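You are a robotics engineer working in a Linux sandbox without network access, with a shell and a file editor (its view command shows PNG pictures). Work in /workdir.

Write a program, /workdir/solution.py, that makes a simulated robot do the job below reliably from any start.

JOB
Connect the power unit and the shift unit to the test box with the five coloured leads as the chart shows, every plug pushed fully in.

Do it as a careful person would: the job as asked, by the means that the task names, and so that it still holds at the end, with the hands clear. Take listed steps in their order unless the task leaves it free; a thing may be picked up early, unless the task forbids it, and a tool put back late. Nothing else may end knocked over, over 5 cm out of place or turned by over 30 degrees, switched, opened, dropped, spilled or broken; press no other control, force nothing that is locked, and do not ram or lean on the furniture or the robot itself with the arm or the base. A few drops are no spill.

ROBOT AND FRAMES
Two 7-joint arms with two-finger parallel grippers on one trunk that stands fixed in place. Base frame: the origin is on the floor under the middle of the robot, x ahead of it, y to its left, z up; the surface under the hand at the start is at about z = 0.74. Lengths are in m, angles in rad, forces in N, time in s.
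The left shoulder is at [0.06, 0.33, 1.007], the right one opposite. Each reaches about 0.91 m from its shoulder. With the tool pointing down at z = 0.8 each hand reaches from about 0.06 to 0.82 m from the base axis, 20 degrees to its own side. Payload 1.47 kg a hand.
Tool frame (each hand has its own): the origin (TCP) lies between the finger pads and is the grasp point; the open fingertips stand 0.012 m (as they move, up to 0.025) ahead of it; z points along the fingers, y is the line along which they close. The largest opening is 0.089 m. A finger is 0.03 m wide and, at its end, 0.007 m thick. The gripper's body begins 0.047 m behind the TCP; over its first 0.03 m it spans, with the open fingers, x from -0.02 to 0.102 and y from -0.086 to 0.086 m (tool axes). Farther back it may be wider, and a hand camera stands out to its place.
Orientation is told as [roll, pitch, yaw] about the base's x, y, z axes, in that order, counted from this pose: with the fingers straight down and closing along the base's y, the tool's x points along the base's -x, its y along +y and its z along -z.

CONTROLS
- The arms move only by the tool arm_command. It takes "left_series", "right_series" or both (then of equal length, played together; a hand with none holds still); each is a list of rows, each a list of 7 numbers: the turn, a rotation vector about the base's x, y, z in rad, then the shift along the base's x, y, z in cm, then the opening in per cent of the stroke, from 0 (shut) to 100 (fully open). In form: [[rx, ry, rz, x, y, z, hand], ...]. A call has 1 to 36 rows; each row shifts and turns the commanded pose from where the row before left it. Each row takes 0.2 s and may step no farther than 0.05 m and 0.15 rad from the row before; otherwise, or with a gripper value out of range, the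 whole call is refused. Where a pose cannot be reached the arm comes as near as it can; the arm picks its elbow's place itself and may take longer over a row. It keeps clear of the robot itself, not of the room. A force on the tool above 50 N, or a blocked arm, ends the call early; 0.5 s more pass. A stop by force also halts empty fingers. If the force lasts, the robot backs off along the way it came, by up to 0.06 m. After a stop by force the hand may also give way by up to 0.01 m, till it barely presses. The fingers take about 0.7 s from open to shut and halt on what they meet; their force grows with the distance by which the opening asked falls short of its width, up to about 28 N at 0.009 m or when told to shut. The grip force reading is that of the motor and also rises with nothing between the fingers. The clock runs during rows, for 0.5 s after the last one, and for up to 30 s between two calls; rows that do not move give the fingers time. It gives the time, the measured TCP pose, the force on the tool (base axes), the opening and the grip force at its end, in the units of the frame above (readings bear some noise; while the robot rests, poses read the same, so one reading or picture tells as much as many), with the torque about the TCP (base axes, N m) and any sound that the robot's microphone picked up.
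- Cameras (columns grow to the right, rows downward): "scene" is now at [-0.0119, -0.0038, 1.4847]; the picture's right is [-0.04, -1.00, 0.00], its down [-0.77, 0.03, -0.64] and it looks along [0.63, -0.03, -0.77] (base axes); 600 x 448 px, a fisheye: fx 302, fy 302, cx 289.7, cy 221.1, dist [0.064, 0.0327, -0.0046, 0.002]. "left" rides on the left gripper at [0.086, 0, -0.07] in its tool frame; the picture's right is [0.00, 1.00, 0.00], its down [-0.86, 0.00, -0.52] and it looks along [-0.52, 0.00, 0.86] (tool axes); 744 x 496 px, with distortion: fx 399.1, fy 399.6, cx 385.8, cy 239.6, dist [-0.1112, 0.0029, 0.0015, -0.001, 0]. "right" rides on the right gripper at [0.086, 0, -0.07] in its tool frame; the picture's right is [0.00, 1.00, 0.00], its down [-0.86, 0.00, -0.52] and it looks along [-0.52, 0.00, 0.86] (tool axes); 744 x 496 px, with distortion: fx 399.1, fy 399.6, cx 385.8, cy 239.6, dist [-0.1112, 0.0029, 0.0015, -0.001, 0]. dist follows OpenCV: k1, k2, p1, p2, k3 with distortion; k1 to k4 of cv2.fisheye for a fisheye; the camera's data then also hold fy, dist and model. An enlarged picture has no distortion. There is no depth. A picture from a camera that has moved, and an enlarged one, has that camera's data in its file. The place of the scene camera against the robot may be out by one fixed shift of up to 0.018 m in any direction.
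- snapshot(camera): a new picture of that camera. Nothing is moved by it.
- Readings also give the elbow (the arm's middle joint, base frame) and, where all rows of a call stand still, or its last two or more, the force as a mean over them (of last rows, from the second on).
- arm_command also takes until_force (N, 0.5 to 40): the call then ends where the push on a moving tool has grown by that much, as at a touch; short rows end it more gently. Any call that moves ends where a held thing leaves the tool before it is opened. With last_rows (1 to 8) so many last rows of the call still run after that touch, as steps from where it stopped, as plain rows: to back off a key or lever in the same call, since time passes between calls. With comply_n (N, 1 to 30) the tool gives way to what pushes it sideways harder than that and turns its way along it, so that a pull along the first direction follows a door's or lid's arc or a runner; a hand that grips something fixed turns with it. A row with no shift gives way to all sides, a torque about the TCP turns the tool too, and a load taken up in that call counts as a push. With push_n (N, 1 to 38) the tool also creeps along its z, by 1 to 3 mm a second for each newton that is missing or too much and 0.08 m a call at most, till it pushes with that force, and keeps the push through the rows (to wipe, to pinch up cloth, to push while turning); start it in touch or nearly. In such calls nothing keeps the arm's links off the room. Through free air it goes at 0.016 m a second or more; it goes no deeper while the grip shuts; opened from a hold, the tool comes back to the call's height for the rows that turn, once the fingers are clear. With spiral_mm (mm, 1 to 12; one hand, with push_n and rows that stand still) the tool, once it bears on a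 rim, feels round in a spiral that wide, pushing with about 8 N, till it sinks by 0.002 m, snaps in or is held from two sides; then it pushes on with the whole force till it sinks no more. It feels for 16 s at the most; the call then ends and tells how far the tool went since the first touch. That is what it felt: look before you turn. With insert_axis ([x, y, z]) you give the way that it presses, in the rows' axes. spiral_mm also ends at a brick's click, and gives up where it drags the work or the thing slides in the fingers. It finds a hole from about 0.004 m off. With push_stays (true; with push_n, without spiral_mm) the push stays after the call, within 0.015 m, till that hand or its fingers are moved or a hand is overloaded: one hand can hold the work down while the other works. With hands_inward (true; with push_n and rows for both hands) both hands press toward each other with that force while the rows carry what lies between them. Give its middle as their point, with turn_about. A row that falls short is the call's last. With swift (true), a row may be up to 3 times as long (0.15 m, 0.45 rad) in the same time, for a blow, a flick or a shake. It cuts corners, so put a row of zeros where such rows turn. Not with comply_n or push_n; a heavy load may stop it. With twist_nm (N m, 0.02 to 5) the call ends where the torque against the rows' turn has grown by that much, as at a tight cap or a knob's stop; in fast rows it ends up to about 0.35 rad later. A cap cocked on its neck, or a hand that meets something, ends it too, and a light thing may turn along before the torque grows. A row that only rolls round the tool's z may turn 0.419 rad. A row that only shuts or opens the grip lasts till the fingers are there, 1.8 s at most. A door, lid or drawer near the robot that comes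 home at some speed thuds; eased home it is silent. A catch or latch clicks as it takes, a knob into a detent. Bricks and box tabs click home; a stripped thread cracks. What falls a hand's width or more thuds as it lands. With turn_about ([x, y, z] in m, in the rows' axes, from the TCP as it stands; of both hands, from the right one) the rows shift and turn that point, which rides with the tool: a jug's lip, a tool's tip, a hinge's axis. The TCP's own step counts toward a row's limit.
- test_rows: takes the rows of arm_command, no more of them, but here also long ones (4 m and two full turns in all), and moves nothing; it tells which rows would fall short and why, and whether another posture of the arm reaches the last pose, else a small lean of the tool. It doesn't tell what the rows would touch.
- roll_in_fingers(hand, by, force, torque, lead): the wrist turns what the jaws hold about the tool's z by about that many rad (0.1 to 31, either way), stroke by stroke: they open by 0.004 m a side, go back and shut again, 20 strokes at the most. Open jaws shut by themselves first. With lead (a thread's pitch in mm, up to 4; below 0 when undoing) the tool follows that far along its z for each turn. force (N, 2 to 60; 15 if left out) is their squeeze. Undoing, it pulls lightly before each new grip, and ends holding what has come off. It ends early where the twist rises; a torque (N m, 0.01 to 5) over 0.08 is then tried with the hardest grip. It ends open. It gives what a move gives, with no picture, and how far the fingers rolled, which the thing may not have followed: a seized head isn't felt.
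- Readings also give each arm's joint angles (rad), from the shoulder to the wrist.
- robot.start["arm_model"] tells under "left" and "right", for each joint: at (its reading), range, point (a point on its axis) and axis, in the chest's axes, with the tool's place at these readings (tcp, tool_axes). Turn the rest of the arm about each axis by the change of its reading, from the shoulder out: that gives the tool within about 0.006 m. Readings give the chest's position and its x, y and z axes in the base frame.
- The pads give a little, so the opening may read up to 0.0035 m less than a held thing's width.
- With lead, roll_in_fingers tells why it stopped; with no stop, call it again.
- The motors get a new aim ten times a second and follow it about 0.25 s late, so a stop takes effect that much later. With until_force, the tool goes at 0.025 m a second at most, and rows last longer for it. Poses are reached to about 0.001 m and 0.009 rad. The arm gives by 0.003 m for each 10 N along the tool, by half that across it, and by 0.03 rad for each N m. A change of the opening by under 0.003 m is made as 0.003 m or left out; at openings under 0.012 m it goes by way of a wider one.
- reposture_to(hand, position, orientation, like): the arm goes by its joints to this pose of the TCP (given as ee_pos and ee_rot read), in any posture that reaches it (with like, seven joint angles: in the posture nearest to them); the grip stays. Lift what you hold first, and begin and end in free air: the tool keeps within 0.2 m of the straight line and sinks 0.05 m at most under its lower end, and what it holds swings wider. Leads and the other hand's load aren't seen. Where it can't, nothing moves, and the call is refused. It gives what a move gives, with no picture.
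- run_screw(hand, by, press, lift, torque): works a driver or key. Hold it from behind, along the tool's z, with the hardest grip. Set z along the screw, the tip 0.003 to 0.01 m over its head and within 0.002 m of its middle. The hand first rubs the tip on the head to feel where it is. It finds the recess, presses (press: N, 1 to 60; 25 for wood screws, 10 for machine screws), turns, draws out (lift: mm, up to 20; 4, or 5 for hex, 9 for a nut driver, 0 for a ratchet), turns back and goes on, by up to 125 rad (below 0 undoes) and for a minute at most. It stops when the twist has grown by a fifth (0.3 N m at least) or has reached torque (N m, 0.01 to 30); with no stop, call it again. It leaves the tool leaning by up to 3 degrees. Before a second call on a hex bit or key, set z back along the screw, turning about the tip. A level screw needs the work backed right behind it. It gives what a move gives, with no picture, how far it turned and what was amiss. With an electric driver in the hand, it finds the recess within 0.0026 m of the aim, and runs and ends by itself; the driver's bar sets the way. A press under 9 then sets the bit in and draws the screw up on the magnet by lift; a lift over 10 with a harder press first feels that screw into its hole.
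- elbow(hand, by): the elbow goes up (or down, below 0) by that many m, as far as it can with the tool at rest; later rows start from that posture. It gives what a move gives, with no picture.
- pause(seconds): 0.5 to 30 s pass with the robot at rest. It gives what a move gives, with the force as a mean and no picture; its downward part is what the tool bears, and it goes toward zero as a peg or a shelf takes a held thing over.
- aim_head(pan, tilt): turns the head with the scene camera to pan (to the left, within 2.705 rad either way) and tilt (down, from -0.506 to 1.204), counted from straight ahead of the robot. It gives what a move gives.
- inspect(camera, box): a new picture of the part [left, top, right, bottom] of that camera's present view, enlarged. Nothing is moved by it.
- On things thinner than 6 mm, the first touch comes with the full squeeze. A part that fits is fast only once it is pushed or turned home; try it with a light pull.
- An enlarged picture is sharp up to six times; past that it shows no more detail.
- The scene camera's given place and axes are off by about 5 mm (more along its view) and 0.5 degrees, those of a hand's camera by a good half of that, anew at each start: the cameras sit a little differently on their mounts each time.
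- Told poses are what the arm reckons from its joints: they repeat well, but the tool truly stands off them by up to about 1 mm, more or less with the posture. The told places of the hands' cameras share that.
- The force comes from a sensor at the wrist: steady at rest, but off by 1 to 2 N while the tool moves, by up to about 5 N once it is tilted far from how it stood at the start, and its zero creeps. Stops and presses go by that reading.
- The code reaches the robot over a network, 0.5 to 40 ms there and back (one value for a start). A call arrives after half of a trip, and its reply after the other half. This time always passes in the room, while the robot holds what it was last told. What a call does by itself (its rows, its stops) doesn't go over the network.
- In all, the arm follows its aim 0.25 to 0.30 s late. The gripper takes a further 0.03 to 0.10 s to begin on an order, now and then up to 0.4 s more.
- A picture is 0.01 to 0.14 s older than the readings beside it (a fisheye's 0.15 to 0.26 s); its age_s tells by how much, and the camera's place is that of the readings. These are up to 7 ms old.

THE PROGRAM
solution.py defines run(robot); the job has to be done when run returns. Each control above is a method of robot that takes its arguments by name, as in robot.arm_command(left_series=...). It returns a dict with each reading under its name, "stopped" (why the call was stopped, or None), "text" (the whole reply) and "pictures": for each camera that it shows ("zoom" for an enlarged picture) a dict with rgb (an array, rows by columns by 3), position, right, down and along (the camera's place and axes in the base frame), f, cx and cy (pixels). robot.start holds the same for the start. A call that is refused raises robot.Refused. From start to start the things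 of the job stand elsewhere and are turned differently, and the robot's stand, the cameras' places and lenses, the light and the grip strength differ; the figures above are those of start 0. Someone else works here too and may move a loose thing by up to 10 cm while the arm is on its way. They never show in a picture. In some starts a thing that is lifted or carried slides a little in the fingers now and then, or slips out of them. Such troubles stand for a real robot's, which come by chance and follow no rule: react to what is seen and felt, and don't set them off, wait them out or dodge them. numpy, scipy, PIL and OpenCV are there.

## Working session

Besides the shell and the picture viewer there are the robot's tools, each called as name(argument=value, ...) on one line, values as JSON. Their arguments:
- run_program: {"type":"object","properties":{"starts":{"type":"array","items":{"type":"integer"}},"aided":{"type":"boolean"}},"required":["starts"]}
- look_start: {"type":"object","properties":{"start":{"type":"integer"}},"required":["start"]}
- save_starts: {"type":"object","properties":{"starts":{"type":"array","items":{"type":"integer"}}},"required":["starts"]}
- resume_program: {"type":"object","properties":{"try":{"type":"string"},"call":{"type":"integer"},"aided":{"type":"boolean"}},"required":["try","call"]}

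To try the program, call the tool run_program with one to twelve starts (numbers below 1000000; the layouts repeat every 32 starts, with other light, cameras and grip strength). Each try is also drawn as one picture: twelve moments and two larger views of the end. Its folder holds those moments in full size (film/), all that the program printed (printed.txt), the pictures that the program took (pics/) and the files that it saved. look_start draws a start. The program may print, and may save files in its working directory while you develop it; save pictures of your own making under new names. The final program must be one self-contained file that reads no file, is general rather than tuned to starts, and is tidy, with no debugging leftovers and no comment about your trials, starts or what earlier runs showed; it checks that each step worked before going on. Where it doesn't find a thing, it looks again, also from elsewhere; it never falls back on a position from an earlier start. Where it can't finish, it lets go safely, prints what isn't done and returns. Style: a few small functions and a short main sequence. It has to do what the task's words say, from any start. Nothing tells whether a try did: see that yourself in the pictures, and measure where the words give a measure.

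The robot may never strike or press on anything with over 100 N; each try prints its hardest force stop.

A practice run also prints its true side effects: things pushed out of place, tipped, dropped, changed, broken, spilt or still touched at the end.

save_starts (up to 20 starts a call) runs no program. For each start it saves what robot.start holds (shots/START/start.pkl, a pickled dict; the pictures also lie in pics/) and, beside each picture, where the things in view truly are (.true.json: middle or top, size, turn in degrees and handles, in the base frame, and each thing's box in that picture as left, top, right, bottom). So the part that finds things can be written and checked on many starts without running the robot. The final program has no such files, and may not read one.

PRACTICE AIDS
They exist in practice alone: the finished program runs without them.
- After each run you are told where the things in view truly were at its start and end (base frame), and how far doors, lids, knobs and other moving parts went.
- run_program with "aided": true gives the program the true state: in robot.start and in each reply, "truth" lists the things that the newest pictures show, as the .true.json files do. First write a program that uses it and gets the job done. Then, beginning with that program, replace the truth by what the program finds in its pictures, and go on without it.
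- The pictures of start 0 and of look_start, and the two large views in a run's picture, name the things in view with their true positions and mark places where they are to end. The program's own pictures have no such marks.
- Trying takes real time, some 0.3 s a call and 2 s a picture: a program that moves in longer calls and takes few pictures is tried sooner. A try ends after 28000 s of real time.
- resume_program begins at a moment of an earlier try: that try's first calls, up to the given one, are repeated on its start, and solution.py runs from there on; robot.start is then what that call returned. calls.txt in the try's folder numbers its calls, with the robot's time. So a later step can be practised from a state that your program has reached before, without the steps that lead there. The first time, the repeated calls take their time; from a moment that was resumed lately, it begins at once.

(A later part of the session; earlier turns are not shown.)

```bash
cd /workdir && cat src/40_plugs.py src/50_plan.py
```

```text
# ---------------------------------------------------------------- finding plugs

def cone(*sections):
    """Points round the x axis, for each section given as (x, radius)."""
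    angles = np.arange(8) * np.pi / 4
    return np.array([[x, radius * np.cos(a), radius * np.sin(a)] for x, radius in sections for a in angles])


class Plug:
    """A plug, with the middle of its body as origin and its nose along x."""

    SHELL = lattice(*np.outer(BODY / 2, [-1, 1])).reshape(-1, 3)
    NOSE = lattice([0.018, TIP], [-0.0057, 0.0057], [-0.0038, 0.0038]).reshape(-1, 3)
    BOOT = cone((-0.018, 0.0045), (-0.028, 0.003))
    TAIL = cone((-0.028, 0.0023), (-0.045, 0.0023))
    BESIDE_TAIL = lattice([-0.048, -0.030], [-0.011, 0.011], 0).reshape(-1, 3)

    def __init__(self, colour, place, axes):
        self.colour, self.place, self.axes = colour, np.array(place, float), axes
        self.frame = Frame(place, np.arctan2(axes[1, 0], axes[0, 0]))

    def world(self, local):
        return self.place + np.asarray(local) @ self.axes.T

    def outline(self):
        """Points that cover the plug as seen from above; in a socket, also the stiff start of its cable."""
        top = lattice(span(0.018, 0.003), [-0.009, 0, 0.009], 0.007).reshape(-1, 3)
        stiff = lattice(np.arange(-0.06, -0.028, 0.004), 0, 0).reshape(-1, 3)
        return self.world(np.vstack([top, self.NOSE, self.BOOT] + [stiff] * int(self.place[2] > BENCH + 0.03)))

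    def moved(self, shift=(0, 0, 0), rotation=(0, 0, 0)):
        """The plug shifted and turned in the base's axes."""
        return Plug(self.colour, self.place + shift, cv2.Rodrigues(np.array(rotation, float))[0] @ self.axes)


def lying(colour, place, yaw):
    return Plug(colour, [*place[:2], BENCH + BODY[2] / 2], turn(yaw))


def seated(colour, socket):
    return Plug(colour, socket.world([-BODY[0] / 2, 0, 0]), turn(socket.yaw))


class Sight:
    """A picture of the bench, sorted by the colours of the leads."""

    def __init__(self, view, mat_points):
        redness, blueness, light = cv2.split(tints(view, mat_points))
        masks = {"red": ramp(redness, 0.6, 0.2), "yellow": ramp(-blueness, 0.35, 0.2),
                 "blue": ramp(blueness, 0.38, 0.15)}
        plain = 1 - np.max(list(masks.values()), axis=0)
        grey = ramp(redness + blueness, 0.19, 0.08)
        masks["white"] = plain * np.maximum(grey * ramp(light, -0.1, 0.1), ramp(light, 0.35, 0.08))
        masks["black"] = plain * np.maximum(grey * ramp(-light, 0.1, 0.1), ramp(-light, 0.8, 0.12))
        self.view, self.masks, self.known = view, masks, np.ones(light.shape, bool)

    def draw(self, image, plug, parts, value, corner=(0, 0)):
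        for part in parts:
            outline = cv2.convexHull(np.int32(np.clip(self.view.pixels(plug.world(part)) - corner, -9000, 9000) * 16))
            cv2.fillConvexPoly(image, outline, value, cv2.LINE_AA, 4)
        return image

    def keep(self, where):
        self.masks = {colour: mask * where for colour, mask in self.masks.items()}
        self.known &= where

    def erase(self, plug, margin=0.002):
        """Take a known plug out of the masks."""
        size = 2 * int(margin * self.view.f / np.linalg.norm(plug.place - self.view.place)) + 3
        shape = self.draw(np.zeros(self.view.rgb.shape[:2], np.uint8), plug, [Plug.SHELL, Plug.NOSE, Plug.BOOT], 255)
        self.keep(cv2.dilate(shape, np.ones((size, size))) < 128)

    def erase_beyond(self, edge):
        """Take out of the masks what is seen beyond the y axis of this frame."""
        pixels = np.indices(self.view.rgb.shape[1::-1]).T
        self.keep(edge.local(self.view.on_level(pixels, edge.place[2]))[..., 0] < 0)

    def cable(self, colour, points):
        """Those points of a grid that a cable of this colour covers."""
        return points[cv2.blur(self.view.sample(self.masks[colour], points), (2, 2)) > 0.6]

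    def tail(self, plug):
        """Frames along the cable behind a plug, heading for it; it is followed on under other cables."""
        frames, bends = [plug.frame.shifted(-0.028, 0, -0.004)], span(0.45, 0.15)
        own, frame = self.masks[plug.colour], frames[0]
        likely = np.float32(own + 0.4 * (sum(self.masks.values()) - own + ~self.known))
        probe = lattice(-np.arange(0.002, 0.014, 0.002), [-0.001, 0.001], 0).reshape(-1, 3)
        for _ in range(20):
            onward = [Frame(frame.place, frame.yaw + bend) for bend in bends]
            seen = self.view.sample(likely, np.array([way.world(probe) for way in onward])).mean(1) - 0.3 * abs(bends)
            if seen.max() < 0.15:
                break
            frame = onward[seen.argmax()].shifted(-0.005, 0, 0)
            if self.view.sample(own, frame.world([probe + [0.007, 0, 0]])).mean() > 0.15:
                frames.append(frame)
        return frames

    def judge(self, near):
        """A function that rates poses near the given plug: 1 for a perfect match."""
        size = self.view.rgb.shape[1::-1]
        pixels = self.view.pixels(near.place + lattice([-0.05, 0.05], [-0.05, 0.05], [-0.01, 0.01])).reshape(-1, 2)
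        low, high = (np.clip(corner, 0, size).astype(int) for corner in (pixels.min(0), pixels.max(0)))
        if (high - low).min() < 5:
            return lambda plug: -1.0
        window = np.s_[low[1]:high[1], low[0]:high[0]]
        masks = {colour: mask[window] for colour, mask in self.masks.items()}
        own, dark = (1.4 * masks[colour] + 0.6 * sum(masks.values()) for colour in (near.colour, "black"))
        known = np.float32(self.known[window])
        evidence = cv2.merge([own - known, dark - known, own + 2 * known - 3, -1.5 * masks[near.colour]])
        layers = (Plug.BESIDE_TAIL, 3), (Plug.TAIL, 2), (Plug.NOSE, 1), (Plug.SHELL, 0), (Plug.BOOT, 1)

        def shape(plug):
            image = np.zeros(evidence.shape, np.uint8)
            for part, channel in layers:
                self.draw(image, plug, [part], 255 * np.eye(4)[channel], low)
            return image.astype(np.float32)

        area = shape(near)[..., :3].sum() + 1
        return lambda plug: float(np.vdot(shape(plug), evidence) / area)

    def either_way(self, plug):
        """The better match of the plug and of the plug turned round, and its rating."""
        def belief(match):
            return match[1] + 0.05 * np.cos(match[0].frame.yaw) + 0.03 * min(len(self.tail(match[0])), 5)

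        rate = self.judge(plug)
        return max((polish(rate, plug.moved(rotation=angle * UP)) for angle in (0, np.pi)), key=belief)

    def find(self, colour, place):
        """The best match of a plug lying at about this place, and its rating."""
        rate = self.judge(lying(colour, place, 0))
        yaws = np.arange(-np.pi, np.pi, np.pi / 12)
        return self.either_way(max((lying(colour, place, yaw) for yaw in yaws), key=rate))

    def find_all(self, colour, points):
        """Matches of plugs over a grid of points on the bench."""
        step = np.linalg.norm(points[0, 1] - points[0, 0])
        density = cv2.GaussianBlur(self.view.sample(self.masks[colour], points + 0.01 * UP), (0, 0), 0.007 / step)
        peaks = np.argwhere((density > 0.45) & (density == cv2.dilate(density, np.ones((int(0.02 / step),) * 2))))
        peaks = sorted(map(tuple, peaks), key=lambda peak: -density[peak])[:4]
        return [self.find(colour, points[peak]) for peak in peaks]


def polish(rate, plug):
    """The best rated pose that the plug reaches by sliding and turning on its level, and its rating."""
    def pose(steps):
        return plug.moved([0.003 * steps[0], 0.003 * steps[1], 0], 0.15 * steps[2] * UP)

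    fit = minimize(lambda steps: -rate(pose(steps)), np.zeros(3), method="Nelder-Mead",
                   options={"initial_simplex": np.eye(4, 3, -1), "xatol": 0.03, "fatol": 0.002})
    return pose(fit.x), -fit.fun


def slippage(view, plug):
    """By how much a held plug is tilted nose down and raised, going by its cross edges."""
    logs = np.log(cv2.blur(cv2.GaussianBlur(view.rgb, (0, 0), 2), (9, 1)) + 8)
    slope = np.sqrt(np.minimum(abs(cv2.Sobel(logs, cv2.CV_32F, 0, 1)).max(2), 0.27))
    sides, middle = [-0.0075, -0.0068, 0.0068, 0.0075], [-0.003, -0.001, 0.001, 0.003]
    edges = np.vstack([lattice(*edge).reshape(-1, 3) for edge in (
        (TIP, middle, 0.0036), (0.0177, sides + middle, 0.0067), (-0.0177, middle, 0.0067), (-0.0177, sides, -0.0067))])
    tilts, rises = span(0.5, 0.02), span(0.011, 0.0004)
    poses = np.array([plug.moved(rotation=tilt * plug.axes[:, 1]).world(edges) for tilt in tilts])
    fits = view.sample(slope, poses[:, None] + rises[:, None, None] * plug.axes[:, 2]).mean(2)
    tilt, rise = np.unravel_index(fits.argmax(), fits.shape)
    print('   fit', round(-np.degrees(tilts[tilt])), round(fits[abs(tilts) < 0.07][:, abs(rises) < 0.004].max() / fits.max(), 2), round(1000 * rises[rise], 1), truth_of(plug))  # DEBUG
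    if fits[abs(tilts) < 0.07][:, abs(rises) < 0.004].max() > 0.93 * fits.max():
        return 0.0, 0.0
    return tilts[tilt], rises[rise]

# ---------------------------------------------------------------- what lies where

class Job:
    """The hands, the sockets, and the leads as they were last seen."""

    def __init__(self, hands, panel, wiring):
        self.hands, self.panel, self.wiring = hands, panel, wiring
        self.pushed = {}                      # sockets pushed into, with the gap first seen afterwards
        self.filled, self.proud, self.loose, self.cables = set(), {}, [], {}
        self.setbacks = []                    # for each attempt that didn't plug in: the plug and the grasp
        self.urgent = None                    # the colour of the lead for which another has last made way

    def open_sockets(self, colour):
        return [socket for socket, its in self.wiring.items() if its == colour and socket not in self.filled]

    def plugs(self):
        return self.loose + [seated(self.wiring[socket], socket) for socket in self.filled]

    def outlines_but(self, plug):
        others = [other for other in self.plugs()
                  if other.colour != plug.colour or np.linalg.norm(other.place - plug.place) > 0.012]
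        return np.vstack([NOWHERE] + [other.outline() for other in others])

    def socket_for(self, plug):
        """The left plug of a lead goes to its left socket."""
        mates = [other for other in self.loose if other.colour == plug.colour and other is not plug]
        sockets = sorted(self.open_sockets(plug.colour), key=lambda socket: socket.place[1])
        if mates:
            return sockets[int(plug.place[1] > mates[0].place[1])]
        return min(sockets, key=lambda socket: np.linalg.norm(socket.place - plug.place))

    def cable(self, sight, colour, grid):
        """Points of a lead's cable over a grid on the bench; it hangs higher near its sockets."""
        ends = [socket.place for socket in self.filled if self.wiring[socket] == colour]
        away = np.min([np.linalg.norm(grid - end, axis=-1) for end in ends], axis=0) if ends else 1
        heights = np.interp(away, [0.07, 0.16], [SOCKET_HEIGHT, 0.022 if len(ends) == 2 else 0.004])
        return sight.cable(colour, grid + np.multiply.outer(heights, UP))

    def on_bench(self, view, grid):
        sight = Sight(view, grid[::3, ::3])
        sight.erase_beyond(self.panel.shifted(-0.003, 0, 0.01))
        for socket in self.filled:
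            sight.erase(seated(self.wiring[socket], socket))
        return sight

    def check_sockets(self, hand):
        """See which sockets on this hand's side hold their plug, and which plugs stand proud."""
        sockets = [socket for socket in self.pushed if (self.panel.local(socket.place)[1] + 0.02) * hand.sign > 0]
        if not sockets:
            return
        row = self.panel.shifted(0, 0, SOCKET_HEIGHT)
        view = hand.look(row.world(lattice([-0.07, 0.01], hand.sign * np.array([-0.03, 0.33]), 0)))
        sight = Sight(view, self.panel.world(patch(-0.1, 0, -0.4, 0.4, 0.005)))
        sight.erase_beyond(row.shifted(0, 0, BODY[2] / 2))
        for socket in sockets:
            home = seated(self.wiring[socket], socket)
            plug, rating = polish(sight.judge(home), home)
            gap, aside, _ = -home.frame.local(plug.place)
            print('   check', plug.colour, round(1000 * gap, 1), round(1000 * aside, 1), round(rating, 2), truth_of(home))  # DEBUG
            self.filled.discard(socket)
            self.proud.pop(socket, None)
            if rating > 0.25 and gap < 0.013 and abs(aside) < 0.006:
                self.filled.add(socket)
                self.pushed[socket] = gap if self.pushed[socket] is None else self.pushed[socket]
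                if gap > min(self.pushed[socket] + 0.0009, 0.0025):
                    self.proud[socket] = gap

    def find_loose(self, sights):
        matches = [match for sight, grid in sights for colour in COLOURS if self.open_sockets(colour)
                   for match in sight.find_all(colour, grid)]
        self.loose = []
        for plug, rating in sorted(matches, key=lambda match: -match[1]):
            mates = [other for other in self.loose if other.colour == plug.colour]
            apart = all(np.linalg.norm(other.place - plug.place) > 0.014 for other in mates)
            if rating > 0.25 and apart and len(mates) < len(self.open_sockets(plug.colour)):
                self.loose.append(plug)
                print('   loose', plug.colour, self.panel.local(plug.place)[:2], round(np.degrees(plug.frame.yaw)), round(rating, 2), truth_of(plug))  # DEBUG
                for sight, _ in sights:
                    sight.erase(plug)

    def suspect_hidden(self):
        """Take a missing plug to lie where its colour shows from under a plug in a socket."""
        for colour, points in self.cables.items():
            known = [plug.place[:2] for plug in self.plugs() if plug.colour == colour]
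            covers = [seated(colour, socket).place[:2] for socket in self.filled if self.wiring[socket] != colour]
            if len(known) == 1 and covers and len(points):
                flat = points[:, :2]
                near = points[(cdist(flat, covers).min(1) < 0.035) & (cdist(flat, known).min(1) > 0.05)]
                if len(near) > 8:
                    deepest = near[np.argsort(self.panel.local(near)[:, 0])[-8:]]
                    self.loose.append(lying(colour, np.median(deepest, axis=0), self.panel.yaw))
                    print('   ghost', colour, self.panel.local(self.loose[-1].place)[:2], truth_of(self.loose[-1]))  # DEBUG

    def survey(self, back=0.0, out=0.0):
        """Look at sockets, plugs and cables, with each hand above its half of the bench."""
        sights = []
        for hand in sorted(self.hands, key=lambda hand: hand.sign * hand.place[1]):   # the inner one makes room
            hand.opening = STROKE
            middle = self.panel.world([-0.01 - back, (0.16 + out) * hand.sign, 0])
            hand.go(hand.aimed(middle, 0.34, self.panel.yaw, 0.3))
        for hand in self.hands if not (back or out) else ():
            self.check_sockets(hand)
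        for hand in self.hands:
            grid = self.panel.world(patch(-0.30, -0.012, -0.02, 0.56, 0.002) * [1, hand.sign, 1])
            sights.append((self.on_bench(hand.look(grid[::5, ::5]), grid), grid))
        self.find_loose(sights)
        self.cables = {colour: np.vstack([self.cable(sight, colour, grid) for sight, grid in sights])
                       for colour in COLOURS}

    def tried(self, plug):
        """The grasps that came to nothing on this plug about where it lies now."""
        return [grasp for earlier, grasp in self.setbacks
                if earlier.colour == plug.colour and np.linalg.norm(earlier.place - plug.place) < 0.018]

    def lost(self):
        return len(self.wiring) - len(self.filled) - len(self.loose)

    def undone(self):
        """The colours of the leads that are not seen to be home at both ends."""
        return {colour for socket, colour in self.wiring.items() if socket not in self.filled or socket in self.proud}


# ---------------------------------------------------------------- which plug comes next

def finger_reach(points, opening=FINGERS):
    """How far the fingers stand out from their middle, at the height of each point."""
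    return opening / 2 + np.interp(points[:, 2] - BENCH, [0.015, 0.02, 0.038, 0.044], [0.009, 0.014, 0.014, 0.018])


def gripper_clears(job, frame):
    """Whether the gripper, lowered with this place and heading, stays off the boxes."""
    corners = [[0.02, 0.058, 0], [0.02, -0.058, 0], [-0.1, 0.055, 0], [-0.1, -0.055, 0]]
    return job.panel.local(frame.world(corners))[:, 0].max() < -0.001


def crowding(job, plug, points):
    """From 0 where the points leave the plug free to be taken, to 1 where they cover it."""
    if len(points) < 3:
        return 0.0
    middle = -0.005 if gripper_clears(job, plug.frame.shifted(-0.017, 0, 0)) else -0.04
    spine = plug.world([[middle + along, 0, 0] for along in (-0.009, 0, 0.009)])
    needed = np.where(points[:, 2] > BENCH + 0.009, finger_reach(points), 0.008)
    gaps = cdist(spine[:, :2], points[:, :2]).min(0) - needed
    return float(ramp(-np.sort(gaps)[2], -0.003, 0.016) ** 2)


def course(one, other):
    """How a lead will roughly lie between two plugs, from the first one on."""
    t = np.linspace(0, 1, 80)[:, None]
    weights = [1, 3, 3, 1] * t ** np.arange(4) * (1 - t) ** np.arange(3, -1, -1)
    for arm in np.arange(0.04, 0.3, 0.01):
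        ends = [[-0.028, 0, 0], [-0.028 - arm, 0, 0]]
        curve = weights @ np.vstack([one.world(ends), other.world(ends[::-1])])
        if np.linalg.norm(np.diff(curve, axis=0), axis=1).sum() > CABLE:
            break
    return np.vstack([one.outline(), curve[:-16] - 0.06 * (t * (1 - t))[:-16] * UP])


def drawn_along(plug, mate, home):
    """Where the springy lead will roughly bring a plug when its mate is carried home."""
    side = np.sign(plug.place[1] - mate.place[1])
    ahead, across = (home.place - mate.place)[:2] * [1, side]
    shift = [0.35 * ahead + 0.12 * across, side * 0.2 * (ahead + across), 0]
    return plug.moved(shift, side * (2 * ahead - 4 * across) * UP)


def next_plug(job):
    """The first plug of the order in which the leads will be least in the way."""
    homes = {plug: seated(plug.colour, job.socket_for(plug)) for plug in job.loose}

    @lru_cache(None)
    def lead(colour, moved):
        """The poses of a lead's plugs once those given have gone home, and the points that it then covers."""
        ends = {end: homes[end] if end in moved else end for end in job.plugs() if end.colour == colour}
        for end in ends if len(moved) == 1 else ():
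            if end in homes and end not in moved:
                ends[end] = drawn_along(end, *moved, homes[next(iter(moved))])
        poses = list(ends.values())
        cable = [course(*poses), course(*poses[::-1])] if moved and len(poses) == 2 else [job.cables[colour]]
        return ends, np.vstack([pose.outline() for pose in poses] + cable)

    @lru_cache(None)
    def hindrance(plug, own_moved, colour, moved):
        pose, (ends, points) = lead(plug.colour, own_moved)[0][plug], lead(colour, moved)
        waiting = [end for end in ends if end in homes and end not in moved]
        if colour != plug.colour:
            buried = any(np.linalg.norm((homes[end].place - pose.place)[:2]) < 0.025 for end in moved)
            return crowding(job, pose, points) + 2 * buried + 0.1 * (len(waiting) == 1)
        cost = 0.1 * (not gripper_clears(job, pose.frame.shifted(-0.017, 0, 0)))
        for end, mate in ends.items():
            if end is not plug:
                cost += crowding(job, pose, mate.outline() if end in waiting else course(mate, pose))
        return cost + np.linalg.norm(homes[plug].place - plug.place) * (len(waiting) == 2)

    @lru_cache(None)
    def effort(moved):
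        options, parts = [], {colour: frozenset(end for end in moved if end.colour == colour) for colour in COLOURS}
        for k, plug in enumerate(job.loose):
            if plug not in moved:
                cost = sum(hindrance(plug, parts[plug.colour], *part) for part in parts.items())
                cost += 0 if moved else 0.15 * len(job.tried(plug)) ** 2 - 2 * (plug.colour == job.urgent)
                options.append((cost + effort(moved | {plug})[0], k))
        return min(options, default=(0.0, None))

    print('   effort', effort(frozenset()))  # DEBUG
    return job.loose[effort(frozenset())[1]]


# ---------------------------------------------------------------- where to take it

# Uses: "insert" or "lift" by the body, "drag" by the tail, or "slide" with shut fingers on the top.
Grasp = namedtuple("Grasp", "use frame opening height entry")


def other_cables(job, sight, plug, tail, grid):
    """Points of all cables near a plug but its own tail."""
    others = [colour for colour in COLOURS if colour != plug.colour]
    seen = np.vstack([job.cable(sight, colour, grid) for colour in others])
    over = plug.frame.local(sight.view.on_level(sight.view.pixels(seen), BENCH + BODY[2]))
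    on_top = seen[(abs(over[:, :2]) < [0.016, 0.007]).all(1)]
    sight.erase(plug, 0.001)
    own = sight.cable(plug.colour, grid + 0.004 * UP)
    own = own[cdist(own[:, :2], [frame.place[:2] for frame in tail]).min(1) > 0.006]
    return np.vstack([own, on_top] + [job.cable(sight, colour, grid) for colour in others])


def above(points, height):
    return points[points[:, 2] > BENCH + height]


def under_fingers(points, frame, opening, margin=0.0):
    along, aside, _ = abs(frame.local(points)).T
    return points[(along < 0.0165 + margin) & (aside < finger_reach(points, opening) + margin)]


def way_in(job, frame, solid, cables):
    """The nearest place where the shut fingers get down between hanging cables to slide to the frame, or None."""
    hanging, high = above(cables, 0.012), above(solid, 0.018)
    shifts = lattice(span(0.036, 0.006), span(0.036, 0.006), 0).reshape(-1, 3)
    for shift in sorted(shifts, key=np.linalg.norm):
        entry = frame.shifted(*shift)
        if len(under_fingers(hanging, entry, 0, 0.003)) < 2 and gripper_clears(job, entry):
            if not any(len(under_fingers(high, frame.shifted(*part * shift), 0, 0.001)) for part in (0.33, 0.67, 1)):
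                return entry.place
    return None


def candidates(plug, tail, flip, direct):
    """Grasps of a plug, each with what it costs where nothing is in the way."""
    def at(along, aside, turned=0.0):
        return Frame(plug.world([along, aside, 0]), plug.frame.yaw + flip + turned)

    for along in np.arange(-0.025, 0.026, 0.004):
        use = "insert" if direct and -0.02 < along <= 0 else "lift"
        for aside in (0, -0.002, 0.002) if along < 0.02 else ():
            cost = 800 * abs(along + 0.005) + 4000 * abs(aside) + 60 * (use == "lift")
            yield cost, Grasp(use, at(along, aside), FINGERS, 0.002, None)
        for aside, turned in lattice([0, -0.005, 0.005], [0, -wrapped(plug.frame.yaw + flip)]).reshape(-1, 2):
            cost = 95 + 400 * abs(along) + 1000 * abs(aside) + 5 * abs(turned)
            yield cost, Grasp("slide", at(along, aside, turned), SHUT, 0.016, None)
    for k, frame in enumerate(tail[2:]):
        yield 75 + 1.5 * k, Grasp("drag", Frame(frame.place, frame.yaw + flip), 0.016, 0.0003, None)


def approaches(job, grasp, solid, cables):
    """The grasp made straight down and, under hanging cables, from beside; each with the cable points it meets."""
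    points = under_fingers(cables, grasp.frame, grasp.opening)
    yield grasp, points
    high = points[:, 2] > BENCH + (0.014 if grasp.use == "drag" else 0.019)
    if high.sum() > 3 and (entry := way_in(job, grasp.frame, solid, cables)) is not None:
        yield grasp._replace(entry=entry), points[~high]


def cable_cost(plug, grasp, met, cables):
    """What the cables add to the cost of a grasp; none of them may be caught between the fingers."""
    cost = 0 if grasp.entry is None else 5 + 400 * np.linalg.norm(grasp.entry - grasp.frame.place)
    off_bench = (met[:, 2] > BENCH + 0.009) | (abs(plug.frame.local(met))[:, :2] < [0.017, 0.008]).all(1)
    between = abs(grasp.frame.local(met)[:, 1]) < grasp.opening / 2 + 0.003
    if grasp.use == "slide":
        return cost + off_bench.sum()
    if grasp.use == "drag":
        cost += 0.5 * min(len(under_fingers(cables, grasp.frame, grasp.opening, 0.008)), 100)
    caught = (between & (off_bench | (grasp.use == "drag"))).sum()
    return cost + 300 * (caught > 3) + caught + (0.1 + 0.3 * off_bench).sum()


def plan_grasp(job, plug, options, cables):
    """The cheapest grasp that has room, or None; a kind of grasp that failed here costs more."""
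    solid, least, best = job.outlines_but(plug), 300, None
    failed = [(grasp.use, grasp.entry is None) for grasp in job.tried(plug) if grasp]
    for base, plain in sorted(options, key=lambda option: option[0]):
        if base >= least:
            break
        if len(under_fingers(solid, plain.frame, plain.opening)) or not gripper_clears(job, plain.frame):
            continue
        for grasp, met in approaches(job, plain, solid, cables):
            cost = base + cable_cost(plug, grasp, met, cables) + 40 * failed.count((grasp.use, grasp.entry is None))
            if cost < least:
                over_cable = grasp.opening == FINGERS and len(met) > 3
                least, best = cost, grasp._replace(height=0.0055) if over_cable else grasp
    print('   grasp', best and (round(least), *(1000 * plug.frame.local(best.frame.place)[:2]).round().tolist(), best.entry is not None and (1000 * best.frame.local(best.entry)[:2]).round().tolist(), 'ok' if best.use == 'insert' else best.use))  # DEBUG
    return best


def drag_cost(job, plug, grasp, shift, solid, hanging):
    """What speaks against moving the plug by this shift without lifting it."""
    frames = [Frame(grasp.frame.place + part * shift, grasp.frame.yaw) for part in (0.25, 0.5, 0.75, 1)]
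    blocked = any(len(under_fingers(solid, frame, 0)) or not gripper_clears(job, frame) for frame in frames)
    way, tail = np.linalg.norm(shift), grasp.frame.place - plug.place
    slack = grasp.use == "drag" and shift @ tail < 0.4 * way * np.linalg.norm(tail)
    met = sum(len(under_fingers(hanging, frame, 0)) for frame in frames)
    return 3 * (blocked or slack or way < 0.02) + 0.005 * met + 2 * way


def free_spot(job, plug, yaw, grasp=None):
    """A place nearby where the plug can be taken more easily; with a grasp, one to which that drags it."""
    solid = job.outlines_but(plug)
    cables = np.vstack([points for colour, points in job.cables.items() if colour != plug.colour])
    mates = [other.place for other in job.plugs() if other.colour == plug.colour] + [plug.place]
    options = []
    for shift in lattice(span(0.1, 0.0125), span(0.1, 0.0125), 0).reshape(-1, 3):
        spot = lying(plug.colour, plug.place + shift, yaw)
        depth = -job.panel.local(spot.place)[0]
        if 0.05 < depth < 0.22 and cdist([spot.place], mates).max() < 0.3:
            cost = crowding(job, spot, solid) + crowding(job, spot, cables)
            cost += 2 * np.linalg.norm(shift) + 4 * max(depth - 0.14, 0)
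            cost += not gripper_clears(job, spot.frame.shifted(0.005, 0, 0))
            cost += drag_cost(job, plug, grasp, shift, solid, above(cables, 0.012)) if grasp else 0
            options.append((cost, spot))
    return min(options, key=lambda option: option[0], default=(0, plug))[1]


# ---------------------------------------------------------------- when a plug has to come out again

def blocker(job, plug):
    """The filled socket whose plug has to make way because this plug can't be got at, or None."""
    def gap(socket):
        colour = job.wiring[socket]
        lead = np.vstack([job.cables[colour], seated(colour, socket).outline()])
        nearest = 0.05 if colour == plug.colour else cdist([plug.place[:2]], lead[:, :2]).min()
        return nearest + 0.5 * np.linalg.norm((socket.world([-0.05, 0, 0]) - plug.place)[:2])

    failures = sum(1 if grasp else 3 for grasp in job.tried(plug))
    socket = min(job.filled, key=gap, default=None) if failures >= 4 else None
    return socket if socket and gap(socket) < 0.012 * failures else None


def obstruction(job):
    """The colour of a plug that is stuck and the socket to be emptied for it, or None."""
    return next(((plug.colour, socket) for plug in job.loose if (socket := blocker(job, plug))), None)
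```

```bash
cd /workdir && cat src/60_hands.py src/90_main.py dev_tail.py build.sh; cat tools.py
```

```text
# ---------------------------------------------------------------- handling a plug

class Hold:
    """How a plug sits in a hand."""

    def __init__(self, hand, plug):
        self.hand, self.colour, self.width = hand, plug.colour, hand.width
        self.note(plug)

    def note(self, plug):
        self.offset, self.turned = (plug.place - self.hand.place) @ self.hand.axes, self.hand.axes.T @ plug.axes

    def plug(self):
        return Plug(self.colour, self.hand.place + self.hand.axes @ self.offset, self.hand.axes @ self.turned)

    def pose(self, plug):
        """The pose of the hand that gives the held plug this one's pose."""
        axes = plug.axes @ self.turned.T
        return plug.place - axes @ self.offset, axes

    def short_of(self, home):
        return -home.frame.local(self.plug().place)[0]

    def kept(self):
        return abs(self.hand.width - self.width) < 0.002

    def usable(self):
        """Look how the plug sits now; false if it is gone or too far askew to be plugged in."""
        plug = self.plug()
        tilt, rise = slippage(self.hand.look(plug.world(lattice(*np.outer([0.045, 0.025, 0.015], [-1, 1])))), plug)
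        if not (self.kept() and -0.11 < self.turned[2, 0] + tilt < 0.45 and abs(rise) < 0.005):
            return False
        self.note(plug.moved(rise * plug.axes[:, 2], tilt * plug.axes[:, 1]))
        return True


def raised(pose, height):
    return np.array([*pose[0][:2], height]), pose[1]


def straighter(plug):
    """The heading with which to lay a plug down again."""
    yaw = plug.frame.yaw
    return yaw - np.clip(yaw, -0.9, 0.9) * (abs(yaw) > 0.6)


def choose_hand(job, plug, socket):
    """A hand for the plug, its turn against the plug, and if it reaches the socket so; the other makes way."""
    lean = plug.place[1] + socket.place[1] + 0.2 * plug.frame.yaw
    hands = sorted(job.hands, key=lambda hand: -hand.sign * lean)
    home, laid = seated(plug.colour, socket), lying(plug.colour, plug.place, straighter(plug))
    flips = (0, np.pi) if abs(plug.frame.yaw) < 1.65 else (np.pi, 0)
    ways = [(flip, end) for end in (laid, plug) for flip in flips]
    if abs(plug.frame.yaw) < 1.2 or gripper_clears(job, plug.frame):
        ways.insert(0, (0, home))
    for flip, end in ways:
        poses = [(station.place + 0.02 * UP, tool_axes(station.frame.yaw + flip)) for station in (plug, end)]
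        for hand, other in (hands, hands[::-1]):
            if min(hand.sign * place[1] for place, _ in poses) > -CROSSING:
                other.step_aside()
                if hand.reaches(*(way for pose in poses for way in (raised(pose, HOVER), pose))):
                    return hand, flip, end is home
    return None, 0, False


def close_look(job, hand, plug, flip, direct):
    """Look at the plug from above and plan the grasp; gives the plug as seen and the grasp, or None."""
    hand.opening = FINGERS
    hand.go(raised((plug.place, tool_axes(plug.frame.yaw + flip)), HOVER))
    grid = plug.frame.world(patch(-0.16, 0.07, -0.08, 0.08, 0.0015) - BODY[2] / 2 * UP)
    sight = job.on_bench(hand.look(grid[::4, ::4]), grid)
    found, rating = sight.either_way(plug)
    print('   close', (1000 * plug.frame.local(found.place)[:2]).round(1), round(np.degrees(found.frame.yaw - plug.frame.yaw), 1), round(rating, 2), truth_of(found))  # DEBUG
    if rating < 0.2 or np.linalg.norm(found.place - plug.place) > 0.016:
        return plug, None
    tail, flip = sight.tail(found), np.pi * (np.cos(plug.frame.yaw + flip - found.frame.yaw) < 0)
    options = candidates(found, tail, flip, direct and not flip)
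    return found, plan_grasp(job, found, options, other_cables(job, sight, found, tail, grid))


def lower(hand, pose, height):
    """Bring the fingertips down to this height over the bench, gently at the last; false if they land early."""
    level = BENCH + REACH + height
    rests = [rest for rest in np.linspace(0.014, 0, 8) if level + rest < hand.place[2]]
    hand.go(*(raised(pose, level + rest) for rest in rests + [0]), until_force=3.5)
    print('   down', round(hand.place[2] - level, 4), hand.stopped)  # DEBUG
    return hand.place[2] < level + 0.005


def slip_in(hand, grasp):
    """Go down beside hanging cables with the fingers shut, then push the cables aside from below."""
    axes, height = tool_axes(grasp.frame.yaw), 0.011 if grasp.use == "drag" else 0.016
    hand.opening = SHUT
    hand.go(raised((grasp.entry, axes), CARRY))
    if not lower(hand, (grasp.entry, axes), height):
        return False
    hand.go(raised((grasp.frame.place, axes), hand.place[2]), step=0.004, until_force=3.5)
    print('   swept', (1000 * grasp.frame.local(hand.place)[:2]).round(1), hand.stopped)  # DEBUG
    hand.grip(grasp.opening)
    return np.linalg.norm(grasp.frame.local(hand.place)[:2]) < 0.004


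def take(hand, grasp):
    """Shut the fingers round the plug, or press them on it; false if something is in the way or nothing there."""
    pose = grasp.frame.place, tool_axes(grasp.frame.yaw)
    if grasp.entry is None:
        hand.opening = grasp.opening
        hand.go(raised(pose, CARRY))
    elif not slip_in(hand, grasp):
        return False
    if not lower(hand, pose, grasp.height):
        return False
    if grasp.use == "slide":
        hand.shift(-0.006 * UP, step=0.002, until_force=3)
        print('   press', round(hand.place[2] - BENCH - REACH, 4), hand.stopped is not None)  # DEBUG
        return bool(hand.stopped) and hand.shift(-0.001 * UP)
    hand.grip(0)
    print('   width', hand.width)  # DEBUG
    return hand.width > 0.002


def let_go(hand, room):
    """Open the fingers by so much and draw them back; what hangs on them is given slack, or more room."""
    hand.grip(hand.opening or hand.width + room)
    for _ in range(6):
        clear = hand.place - 0.04 * hand.axes[:, 2]
        upright = tool_axes(np.arctan2(-hand.axes[1, 0], -hand.axes[0, 0]))
        hand.go((clear, hand.axes), raised((clear, upright), max(clear[2], HOVER)), until_force=3)
        if not hand.stopped:
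            return
        print('   hung', hand.force, hand.place)  # DEBUG
        pull = hand.force * [1, 1, 0]
        if np.linalg.norm(pull) > 1.5:
            hand.shift(0.02 * pull / np.linalg.norm(pull), step=0.004, until_force=5)
        else:
            hand.grip(min(hand.opening + 0.02, STROKE))
    raise Trouble(f"a lead hangs on the {hand.side} hand")


def carry(hold, plug):
    """Bring the held plug over the others to this pose; false if it snags or is lost."""
    hand, pose = hold.hand, hold.pose(plug)
    arrived = hand.go(raised((hand.place, hand.axes), CARRY), raised(pose, CARRY), pose, until_force=5)
    if not arrived: print('   carry', hand.stopped, hand.place, pose[0], hand.width)  # DEBUG
    return arrived and hold.kept()


def put_down(hold, spot):
    """Lay the plug down at the spot, or short of it if something holds it back."""
    hand, level = hold.hand, hold.pose(spot)[0][2]
    print('   park', spot.place[:2], round(np.degrees(spot.frame.yaw)))  # DEBUG
    if hold.kept() and not carry(hold, spot) and hold.kept() and hand.place[2] > level + 0.015:
        hand.go(raised((hand.place, hand.axes), level), until_force=3.5)


def roll_over(hold, spot):
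    """Tip a plug that lies on its edge far enough for it to fall flat."""
    hand = hold.hand
    print('   roll')  # DEBUG
    if carry(hold, spot.moved(0.02 * UP)):
        tipped = spot.moved(0.02 * UP, -0.85 * hand.sign * spot.axes[:, 0])
        hand.go(hold.pose(tipped), until_force=5)
        hand.shift(-0.025 * UP, until_force=3)
        hand.shift(0.003 * UP)


def push_home(hold, home, forces):
    """Feel for the hole and push, harder if need be; true once the plug snaps home."""
    hand = hold.hand
    hand.heard = []
    for force in forces:
        hand.play([hand.row()] * 2, push_n=force, spiral_mm=4, insert_axis=home.axes[:, 0].tolist(),
                  turn_about=(hold.plug().world([TIP, 0, 0]) - hand.place).tolist())
        print('   pushed', force, (1000 * home.frame.local(hold.plug().place)).round(1), hand.heard, hand.width, hand.stopped)  # DEBUG
        if any("snap" in sound for sound in hand.heard):
            return True
        if not -0.003 < hold.short_of(home) < 0.008 or not hold.kept():
            break
    return False


def insert(job, hold, socket):
    """Carry the plug to the socket and push it in; else it ends clear of the socket, still held."""
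    hand, home = hold.hand, seated(hold.colour, socket)
    ahead = home.axes[:, 0]
    hand.go(raised((hand.place - 0.008 * ahead, hand.axes), CARRY), until_force=5)
    if not (hold.usable() and carry(hold, home.moved(-0.024 * ahead)) and hold.usable()):
        return False
    hand.go(hold.pose(home.moved(-0.014 * ahead)), until_force=5)
    job.pushed[socket] = None
    if push_home(hold, home, (22, 28, 32)):
        return True
    hand.shift(-0.03 * ahead, step=0.005)
    return False


def deal_with(job, hold, plug, grasp, socket):
    """Plug it in if it is held well, else bring it to lie better; true if it is in."""
    if grasp.use in ("drag", "slide"):
        shift = free_spot(job, plug, plug.frame.yaw, grasp).place - plug.place
        hold.hand.shift(shift + 0.002 * UP * (grasp.use == "drag"), step=0.001, until_force=5)
        print('   shove', (1000 * shift[:2]).round(), (1000 * (hold.plug().place - plug.place)[:2]).round(), (hold.hand.stopped or '')[30:70])  # DEBUG
    elif abs(hold.width - BODY[2]) < 0.0015:
        roll_over(hold, free_spot(job, plug, straighter(plug)))
    elif abs(hold.width - BODY[1]) < 0.0015:
        if grasp.use == "insert" and insert(job, hold, socket):
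            return True
        put_down(hold, free_spot(job, plug, straighter(plug)))
    return False


def advance(job, plug):
    """Take a loose plug and bring it a step further."""
    socket, done = job.socket_for(plug), False
    hand, *way = choose_hand(job, plug, socket)
    print('PLUG', plug.colour, hand and hand.side, job.panel.local(plug.place)[:2], round(np.degrees(plug.frame.yaw)), '->', round(job.panel.local(socket.place)[1], 3), REC.n, 'FLIP' if way[0] else '', '' if way[1] else 'INDIRECT')  # DEBUG
    seen, grasp = close_look(job, hand, plug, *way) if hand else (plug, None)
    if grasp:
        if take(hand, grasp):
            aside = seen.frame.local(hand.place)[1] if grasp.use in ("insert", "lift") else 0
            done = deal_with(job, Hold(hand, seen.moved(aside * seen.axes[:, 1])), seen, grasp, socket)
        let_go(hand, 0.008 if done else 0.028)
    if not done:
        job.setbacks.append((plug, grasp))


def redo(job, socket, take_out=False):
    """Push the plug in a socket home again; if it jams, or has to make way, lay it down instead."""
    home = seated(job.wiring[socket], socket)
    plug = home.moved(-job.proud.get(socket, 0) * home.axes[:, 0])
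    hand = choose_hand(job, home, socket)[0]
    print('PLUG', 'unplug' if take_out else 'reseat', plug.colour, REC.n)  # DEBUG
    if hand is None:
        raise Trouble(f"no hand reaches the {plug.colour} plug in its socket")
    hand.go(raised((plug.place, tool_axes(socket.yaw)), HOVER))
    if take(hand, Grasp("insert", plug.frame.shifted(-0.006, 0, 0), 0.032, SOCKET_HEIGHT - 0.005, None)):
        hold, job.pushed[socket] = Hold(hand, plug), None
        if take_out or (not push_home(hold, home, [25]) and hold.short_of(home) > 0.002):
            hand.shift(-0.03 * home.axes[:, 0], step=0.003)
            job.filled.discard(socket)
            put_down(hold, free_spot(job, lying(plug.colour, socket.world([-0.08, 0, 0]), 0), socket.yaw))
    elif hand.width < 0.002:
        del job.pushed[socket]
        job.filled.discard(socket)
        job.proud.pop(socket, None)
    let_go(hand, 0.012 if socket in job.filled else 0.028)

# ---------------------------------------------------------------- the job

def prepare(robot, hands):
    """Find the sockets and read the chart."""
    for hand in hands:
        hand.step_aside()
    boxes, places = survey_boxes(hands, find_test_box(robot))
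    panel = Frame([*places[0].mean(0)[:2], BENCH], row_frame(np.concatenate(places)).yaw)
    sockets = [[Frame(place, panel.yaw) for place in box] for box in places]
    return Job(hands, panel, read_chart(robot, [box[0][1] for box in boxes], sockets))


def look_round(job):
    """Survey the bench; from other places too while plugs are missing."""
    job.survey()
    for back, out in ((0.08, 0.0), (0.04, 0.15), (0.02, -0.04)):
        if job.lost() and not job.loose:
            job.survey(back, out)
    job.suspect_hidden()


def wire_up(job):
    """Look, deal with one plug, and look again, until all are seen to be home."""
    look_round(job)
    for _ in range(70):
        if found := obstruction(job):
            (job.urgent, socket), job.setbacks = found, []
            redo(job, socket, take_out=True)
        elif job.loose:
            advance(job, next_plug(job))
        elif job.proud:
            redo(job, next(iter(job.proud)))
        else:
            break
        look_round(job)
    print('! filled', len(job.filled), 'setbacks', len(job.setbacks), 'proud', len(job.proud))  # DEBUG


def withdraw(hand):
    """Set down what the hand still holds and take it clear."""
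    with suppress(Trouble, hand.robot.Refused):
        if hand.opening == 0:
            lower(hand, (hand.place, hand.axes), 0.002)
        if hand.place[2] < HOVER - 0.01:
            let_go(hand, 0.02)
        hand.step_aside()


def run(robot):
    hands, job = [Hand(robot, side) for side in SIDES], None
    try:
        job = prepare(robot, hands)
        wire_up(job)
    except Exception as trouble:              # whatever it is, the hands have to let go
        print("Stopped:", trouble)
        __import__('traceback').print_exc(file=__import__('sys').stdout); print("! Stopped:", trouble)  # DEBUG
    for hand in hands:
        withdraw(hand)
    undone = job.undone() if job else COLOURS
    print(f"Not done: leads not fully connected: {', '.join(undone)}." if undone else "All five leads are connected.")

# ======== development wrapper
import pickle as _pickle, time as _time, traceback as _tb
class _Rec:
    def __init__(s, robot):
        s._r=robot; s.start=robot.start; s.Refused=robot.Refused; s.log=[]; s.n=0
        s.truth=robot.start.get('truth')
    def __getattr__(s,name):
        f=getattr(s._r,name)
        def call(**kw):
            s.n+=1
            r=f(**kw)
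            if r.get('truth'): s.truth=r['truth']
            q=dict(r); q['pictures']={c:{k:v for k,v in p.items() if k!='rgb'} for c,p in r['pictures'].items()}
            s.log.append((name,kw,q))
            return r
        return call
_run=run
def run(robot):
    global REC
    np.set_printoptions(precision=4,suppress=True,linewidth=200)
    REC=rec=_Rec(robot)
    import io,sys
    out=sys.stdout; f=open('log.txt','w'); sys.stdout=f
    t=_time.process_time()
    try: _run(rec)
    except Exception:
        _tb.print_exc(file=f); _tb.print_exc(file=out)
    finally:
        print('cpu',_time.process_time()-t)
        sys.stdout=out; f.close()
        _pickle.dump((robot.start,rec.log),open('rec.pkl','wb'))
        print(''.join(l for l in open('log.txt') if l.startswith('!'))[-1200:])
def truth_of(plug):
    ts=[t for t in (REC.truth or []) if t['name']==plug.colour+' plug']
    if not ts: return ''
    mid=plug.world([0.006,0,0])
    t=min(ts,key=lambda t:np.linalg.norm(mid-t['centre']))
    return 'truth d=%s dyaw=%.0f tilt=%s'%(np.round(1000*(np.array(t['centre'])-mid)@plug.axes,1),np.degrees(wrapped(np.radians(t['yaw']+90)-plug.frame.yaw)),t.get('tilt'))
def restore(robot,d):
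    import sys; sys.path.insert(0,'/workdir')
    from tools import Replay
    r=Replay('/workdir/runs/'+d); job=prepare(r,[Hand(r,s) for s in SIDES])
    for h in job.hands: h.robot=robot; h.read(robot.start); h.opening=h.width if h.width>0.025 else 0
    job.pushed={s:None for s in job.wiring}
    return job
#!/bin/bash
cd /workdir
cat src/[0-9]*.py > sol.py
if [ "$1" = final ]; then grep -v '# DEBUG$' sol.py > solution.py; else cat sol.py dev_tail.py > solution.py; fi
python3 -c "import solution"
import cv2, numpy as np, glob, json
def montage(files, cols, out, scale=1.0, crop=None):
    ims=[]
    for f in files:
        im=cv2.imread(f) if isinstance(f,str) else f
        if crop: im=im[crop[1]:crop[3],crop[0]:crop[2]]
        if scale!=1: im=cv2.resize(im,None,fx=scale,fy=scale,interpolation=cv2.INTER_AREA if scale<1 else cv2.INTER_CUBIC)
        ims.append(im)
    h=max(i.shape[0] for i in ims); w=max(i.shape[1] for i in ims)
    rows=(len(ims)+cols-1)//cols
    M=np.zeros((rows*h,cols*w,3),np.uint8)
    for k,i in enumerate(ims):
        if i.ndim==2: i=cv2.cvtColor(i,cv2.COLOR_GRAY2BGR)
        M[(k//cols)*h:(k//cols)*h+i.shape[0],(k%cols)*w:(k%cols)*w+i.shape[1]]=i
    cv2.imwrite(out,M)
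def load(f):
    p=json.load(open(f.replace('.png','.json')))
    p={k:(np.array(v) if isinstance(v,list) else v) for k,v in p.items()}
    p['rgb']=cv2.imread(f)[:,:,::-1].copy()
    return p
def ray(p,u,v,flip=False):
    if flip: u=p['rgb'].shape[1]-1-u; v=p['rgb'].shape[0]-1-v
    x=(u-p['cx'])/p['f']; y=(v-p['cy'])/p.get('fy',p['f'])
    if 'dist' in p:
        if p['model']=='fisheye': x,y=cv2.fisheye.undistortPoints(np.array([[[x,y]]]),np.eye(3),p['dist'])[0,0]
        else: x,y=cv2.undistortPoints(np.array([[[x,y]]]),np.eye(3),p['dist'])[0,0]
    d=p['along']+x*p['right']+y*p['down']
    return p['position'],d/np.linalg.norm(d)
def tri(rays):
    A=np.zeros((3,3));b=np.zeros(3)
    for o,d in rays:
        M=np.eye(3)-np.outer(d,d);A+=M;b+=M@o
    X=np.linalg.solve(A,b)
    return X,max(np.linalg.norm(np.cross(X-o,d)) for o,d in rays)
def onplane(r,ax,val):
    o,d=r; return o+d*(val-o[ax])/d[ax]
import pickle
class Replay:
    """Replays a recorded try (replies in order)."""
    class Refused(Exception): pass
    def __init__(s,d):
        s.start,s.log=pickle.load(open(d+'/rec.pkl','rb')); s.i=0
        s.files=sorted(glob.glob(d+'/pics/*zoom.png'),key=lambda f:int(f.split('/')[-1].split('_')[0])); k=0
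        s.file={}
        for i,(n,kw,r) in enumerate(s.log):
            if 'zoom' in r['pictures']: s.file[i]=s.files[k]; k+=1
    def reply(s,i):
        n,kw,r=s.log[i]; r=dict(r)
        if i in s.file: r['pictures']={'zoom':dict(r['pictures']['zoom'],rgb=cv2.imread(s.file[i])[:,:,::-1].copy())}
        return r
    def __getattr__(s,name):
        def call(**kw):
            if s.i>=len(s.log): raise EOFError
            n=s.log[s.i][0]
            if name=='reposture_to'!=n: raise s.Refused()
            assert n==name,(s.i,n,name)
            s.i+=1
            return s.reply(s.i-1)
        return call
def zooms(d): return sorted(glob.glob(d+'/pics/*zoom.png'),key=lambda f:int(f.split('/')[-1].split('_')[0]))
_R={}
def rep(d):
    if d not in _R: _R[d]=Replay(glob.glob('runs/'+d)[0])
    return _R[d]
def pic(d,n):
    """picture of call number n (1-based) or the next one"""
    r=rep(d); i=min(k for k in r.file if k>=n-1); return cv2.imread(r.file[i])[::-1,::-1].copy()
def ortho(d,n,y0=0.40,y1=-0.40,z=0.01):
    """overview pair that precedes call n"""
    from sol import View,Frame,lattice
    r=rep(d); ks=sorted(r.file)
    pairs=[(a,b) for a,b in zip(ks,ks[1:]) if b==a+1 and r.log[a][1]['camera']=='left' and r.log[b][1]['camera']=='right' and b<n]
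    vs=[View(r.reply(i)['pictures']['zoom']) for i in pairs[-1]]
    f=[View(r.reply(i)['pictures']['zoom']) for i in pairs[0]]
    mid=(f[0].place+f[1].place)/2; panel=Frame([mid[0]+0.12,mid[1],0.74],0); H=[]
    for v,ys in zip(vs,(np.arange(y0,0,-0.001),np.arange(0,y1,-0.001))):
        H.append(v.sample(v.rgb,panel.world(lattice(np.arange(0.02,-0.28,-0.001),ys,z)[:,:,0])))
    im=np.hstack(H).astype(np.uint8)[:,:,::-1].copy(); cv2.putText(im,'%s %d'%(d,n),(5,295),0,.6,(0,0,255),2); return im
```

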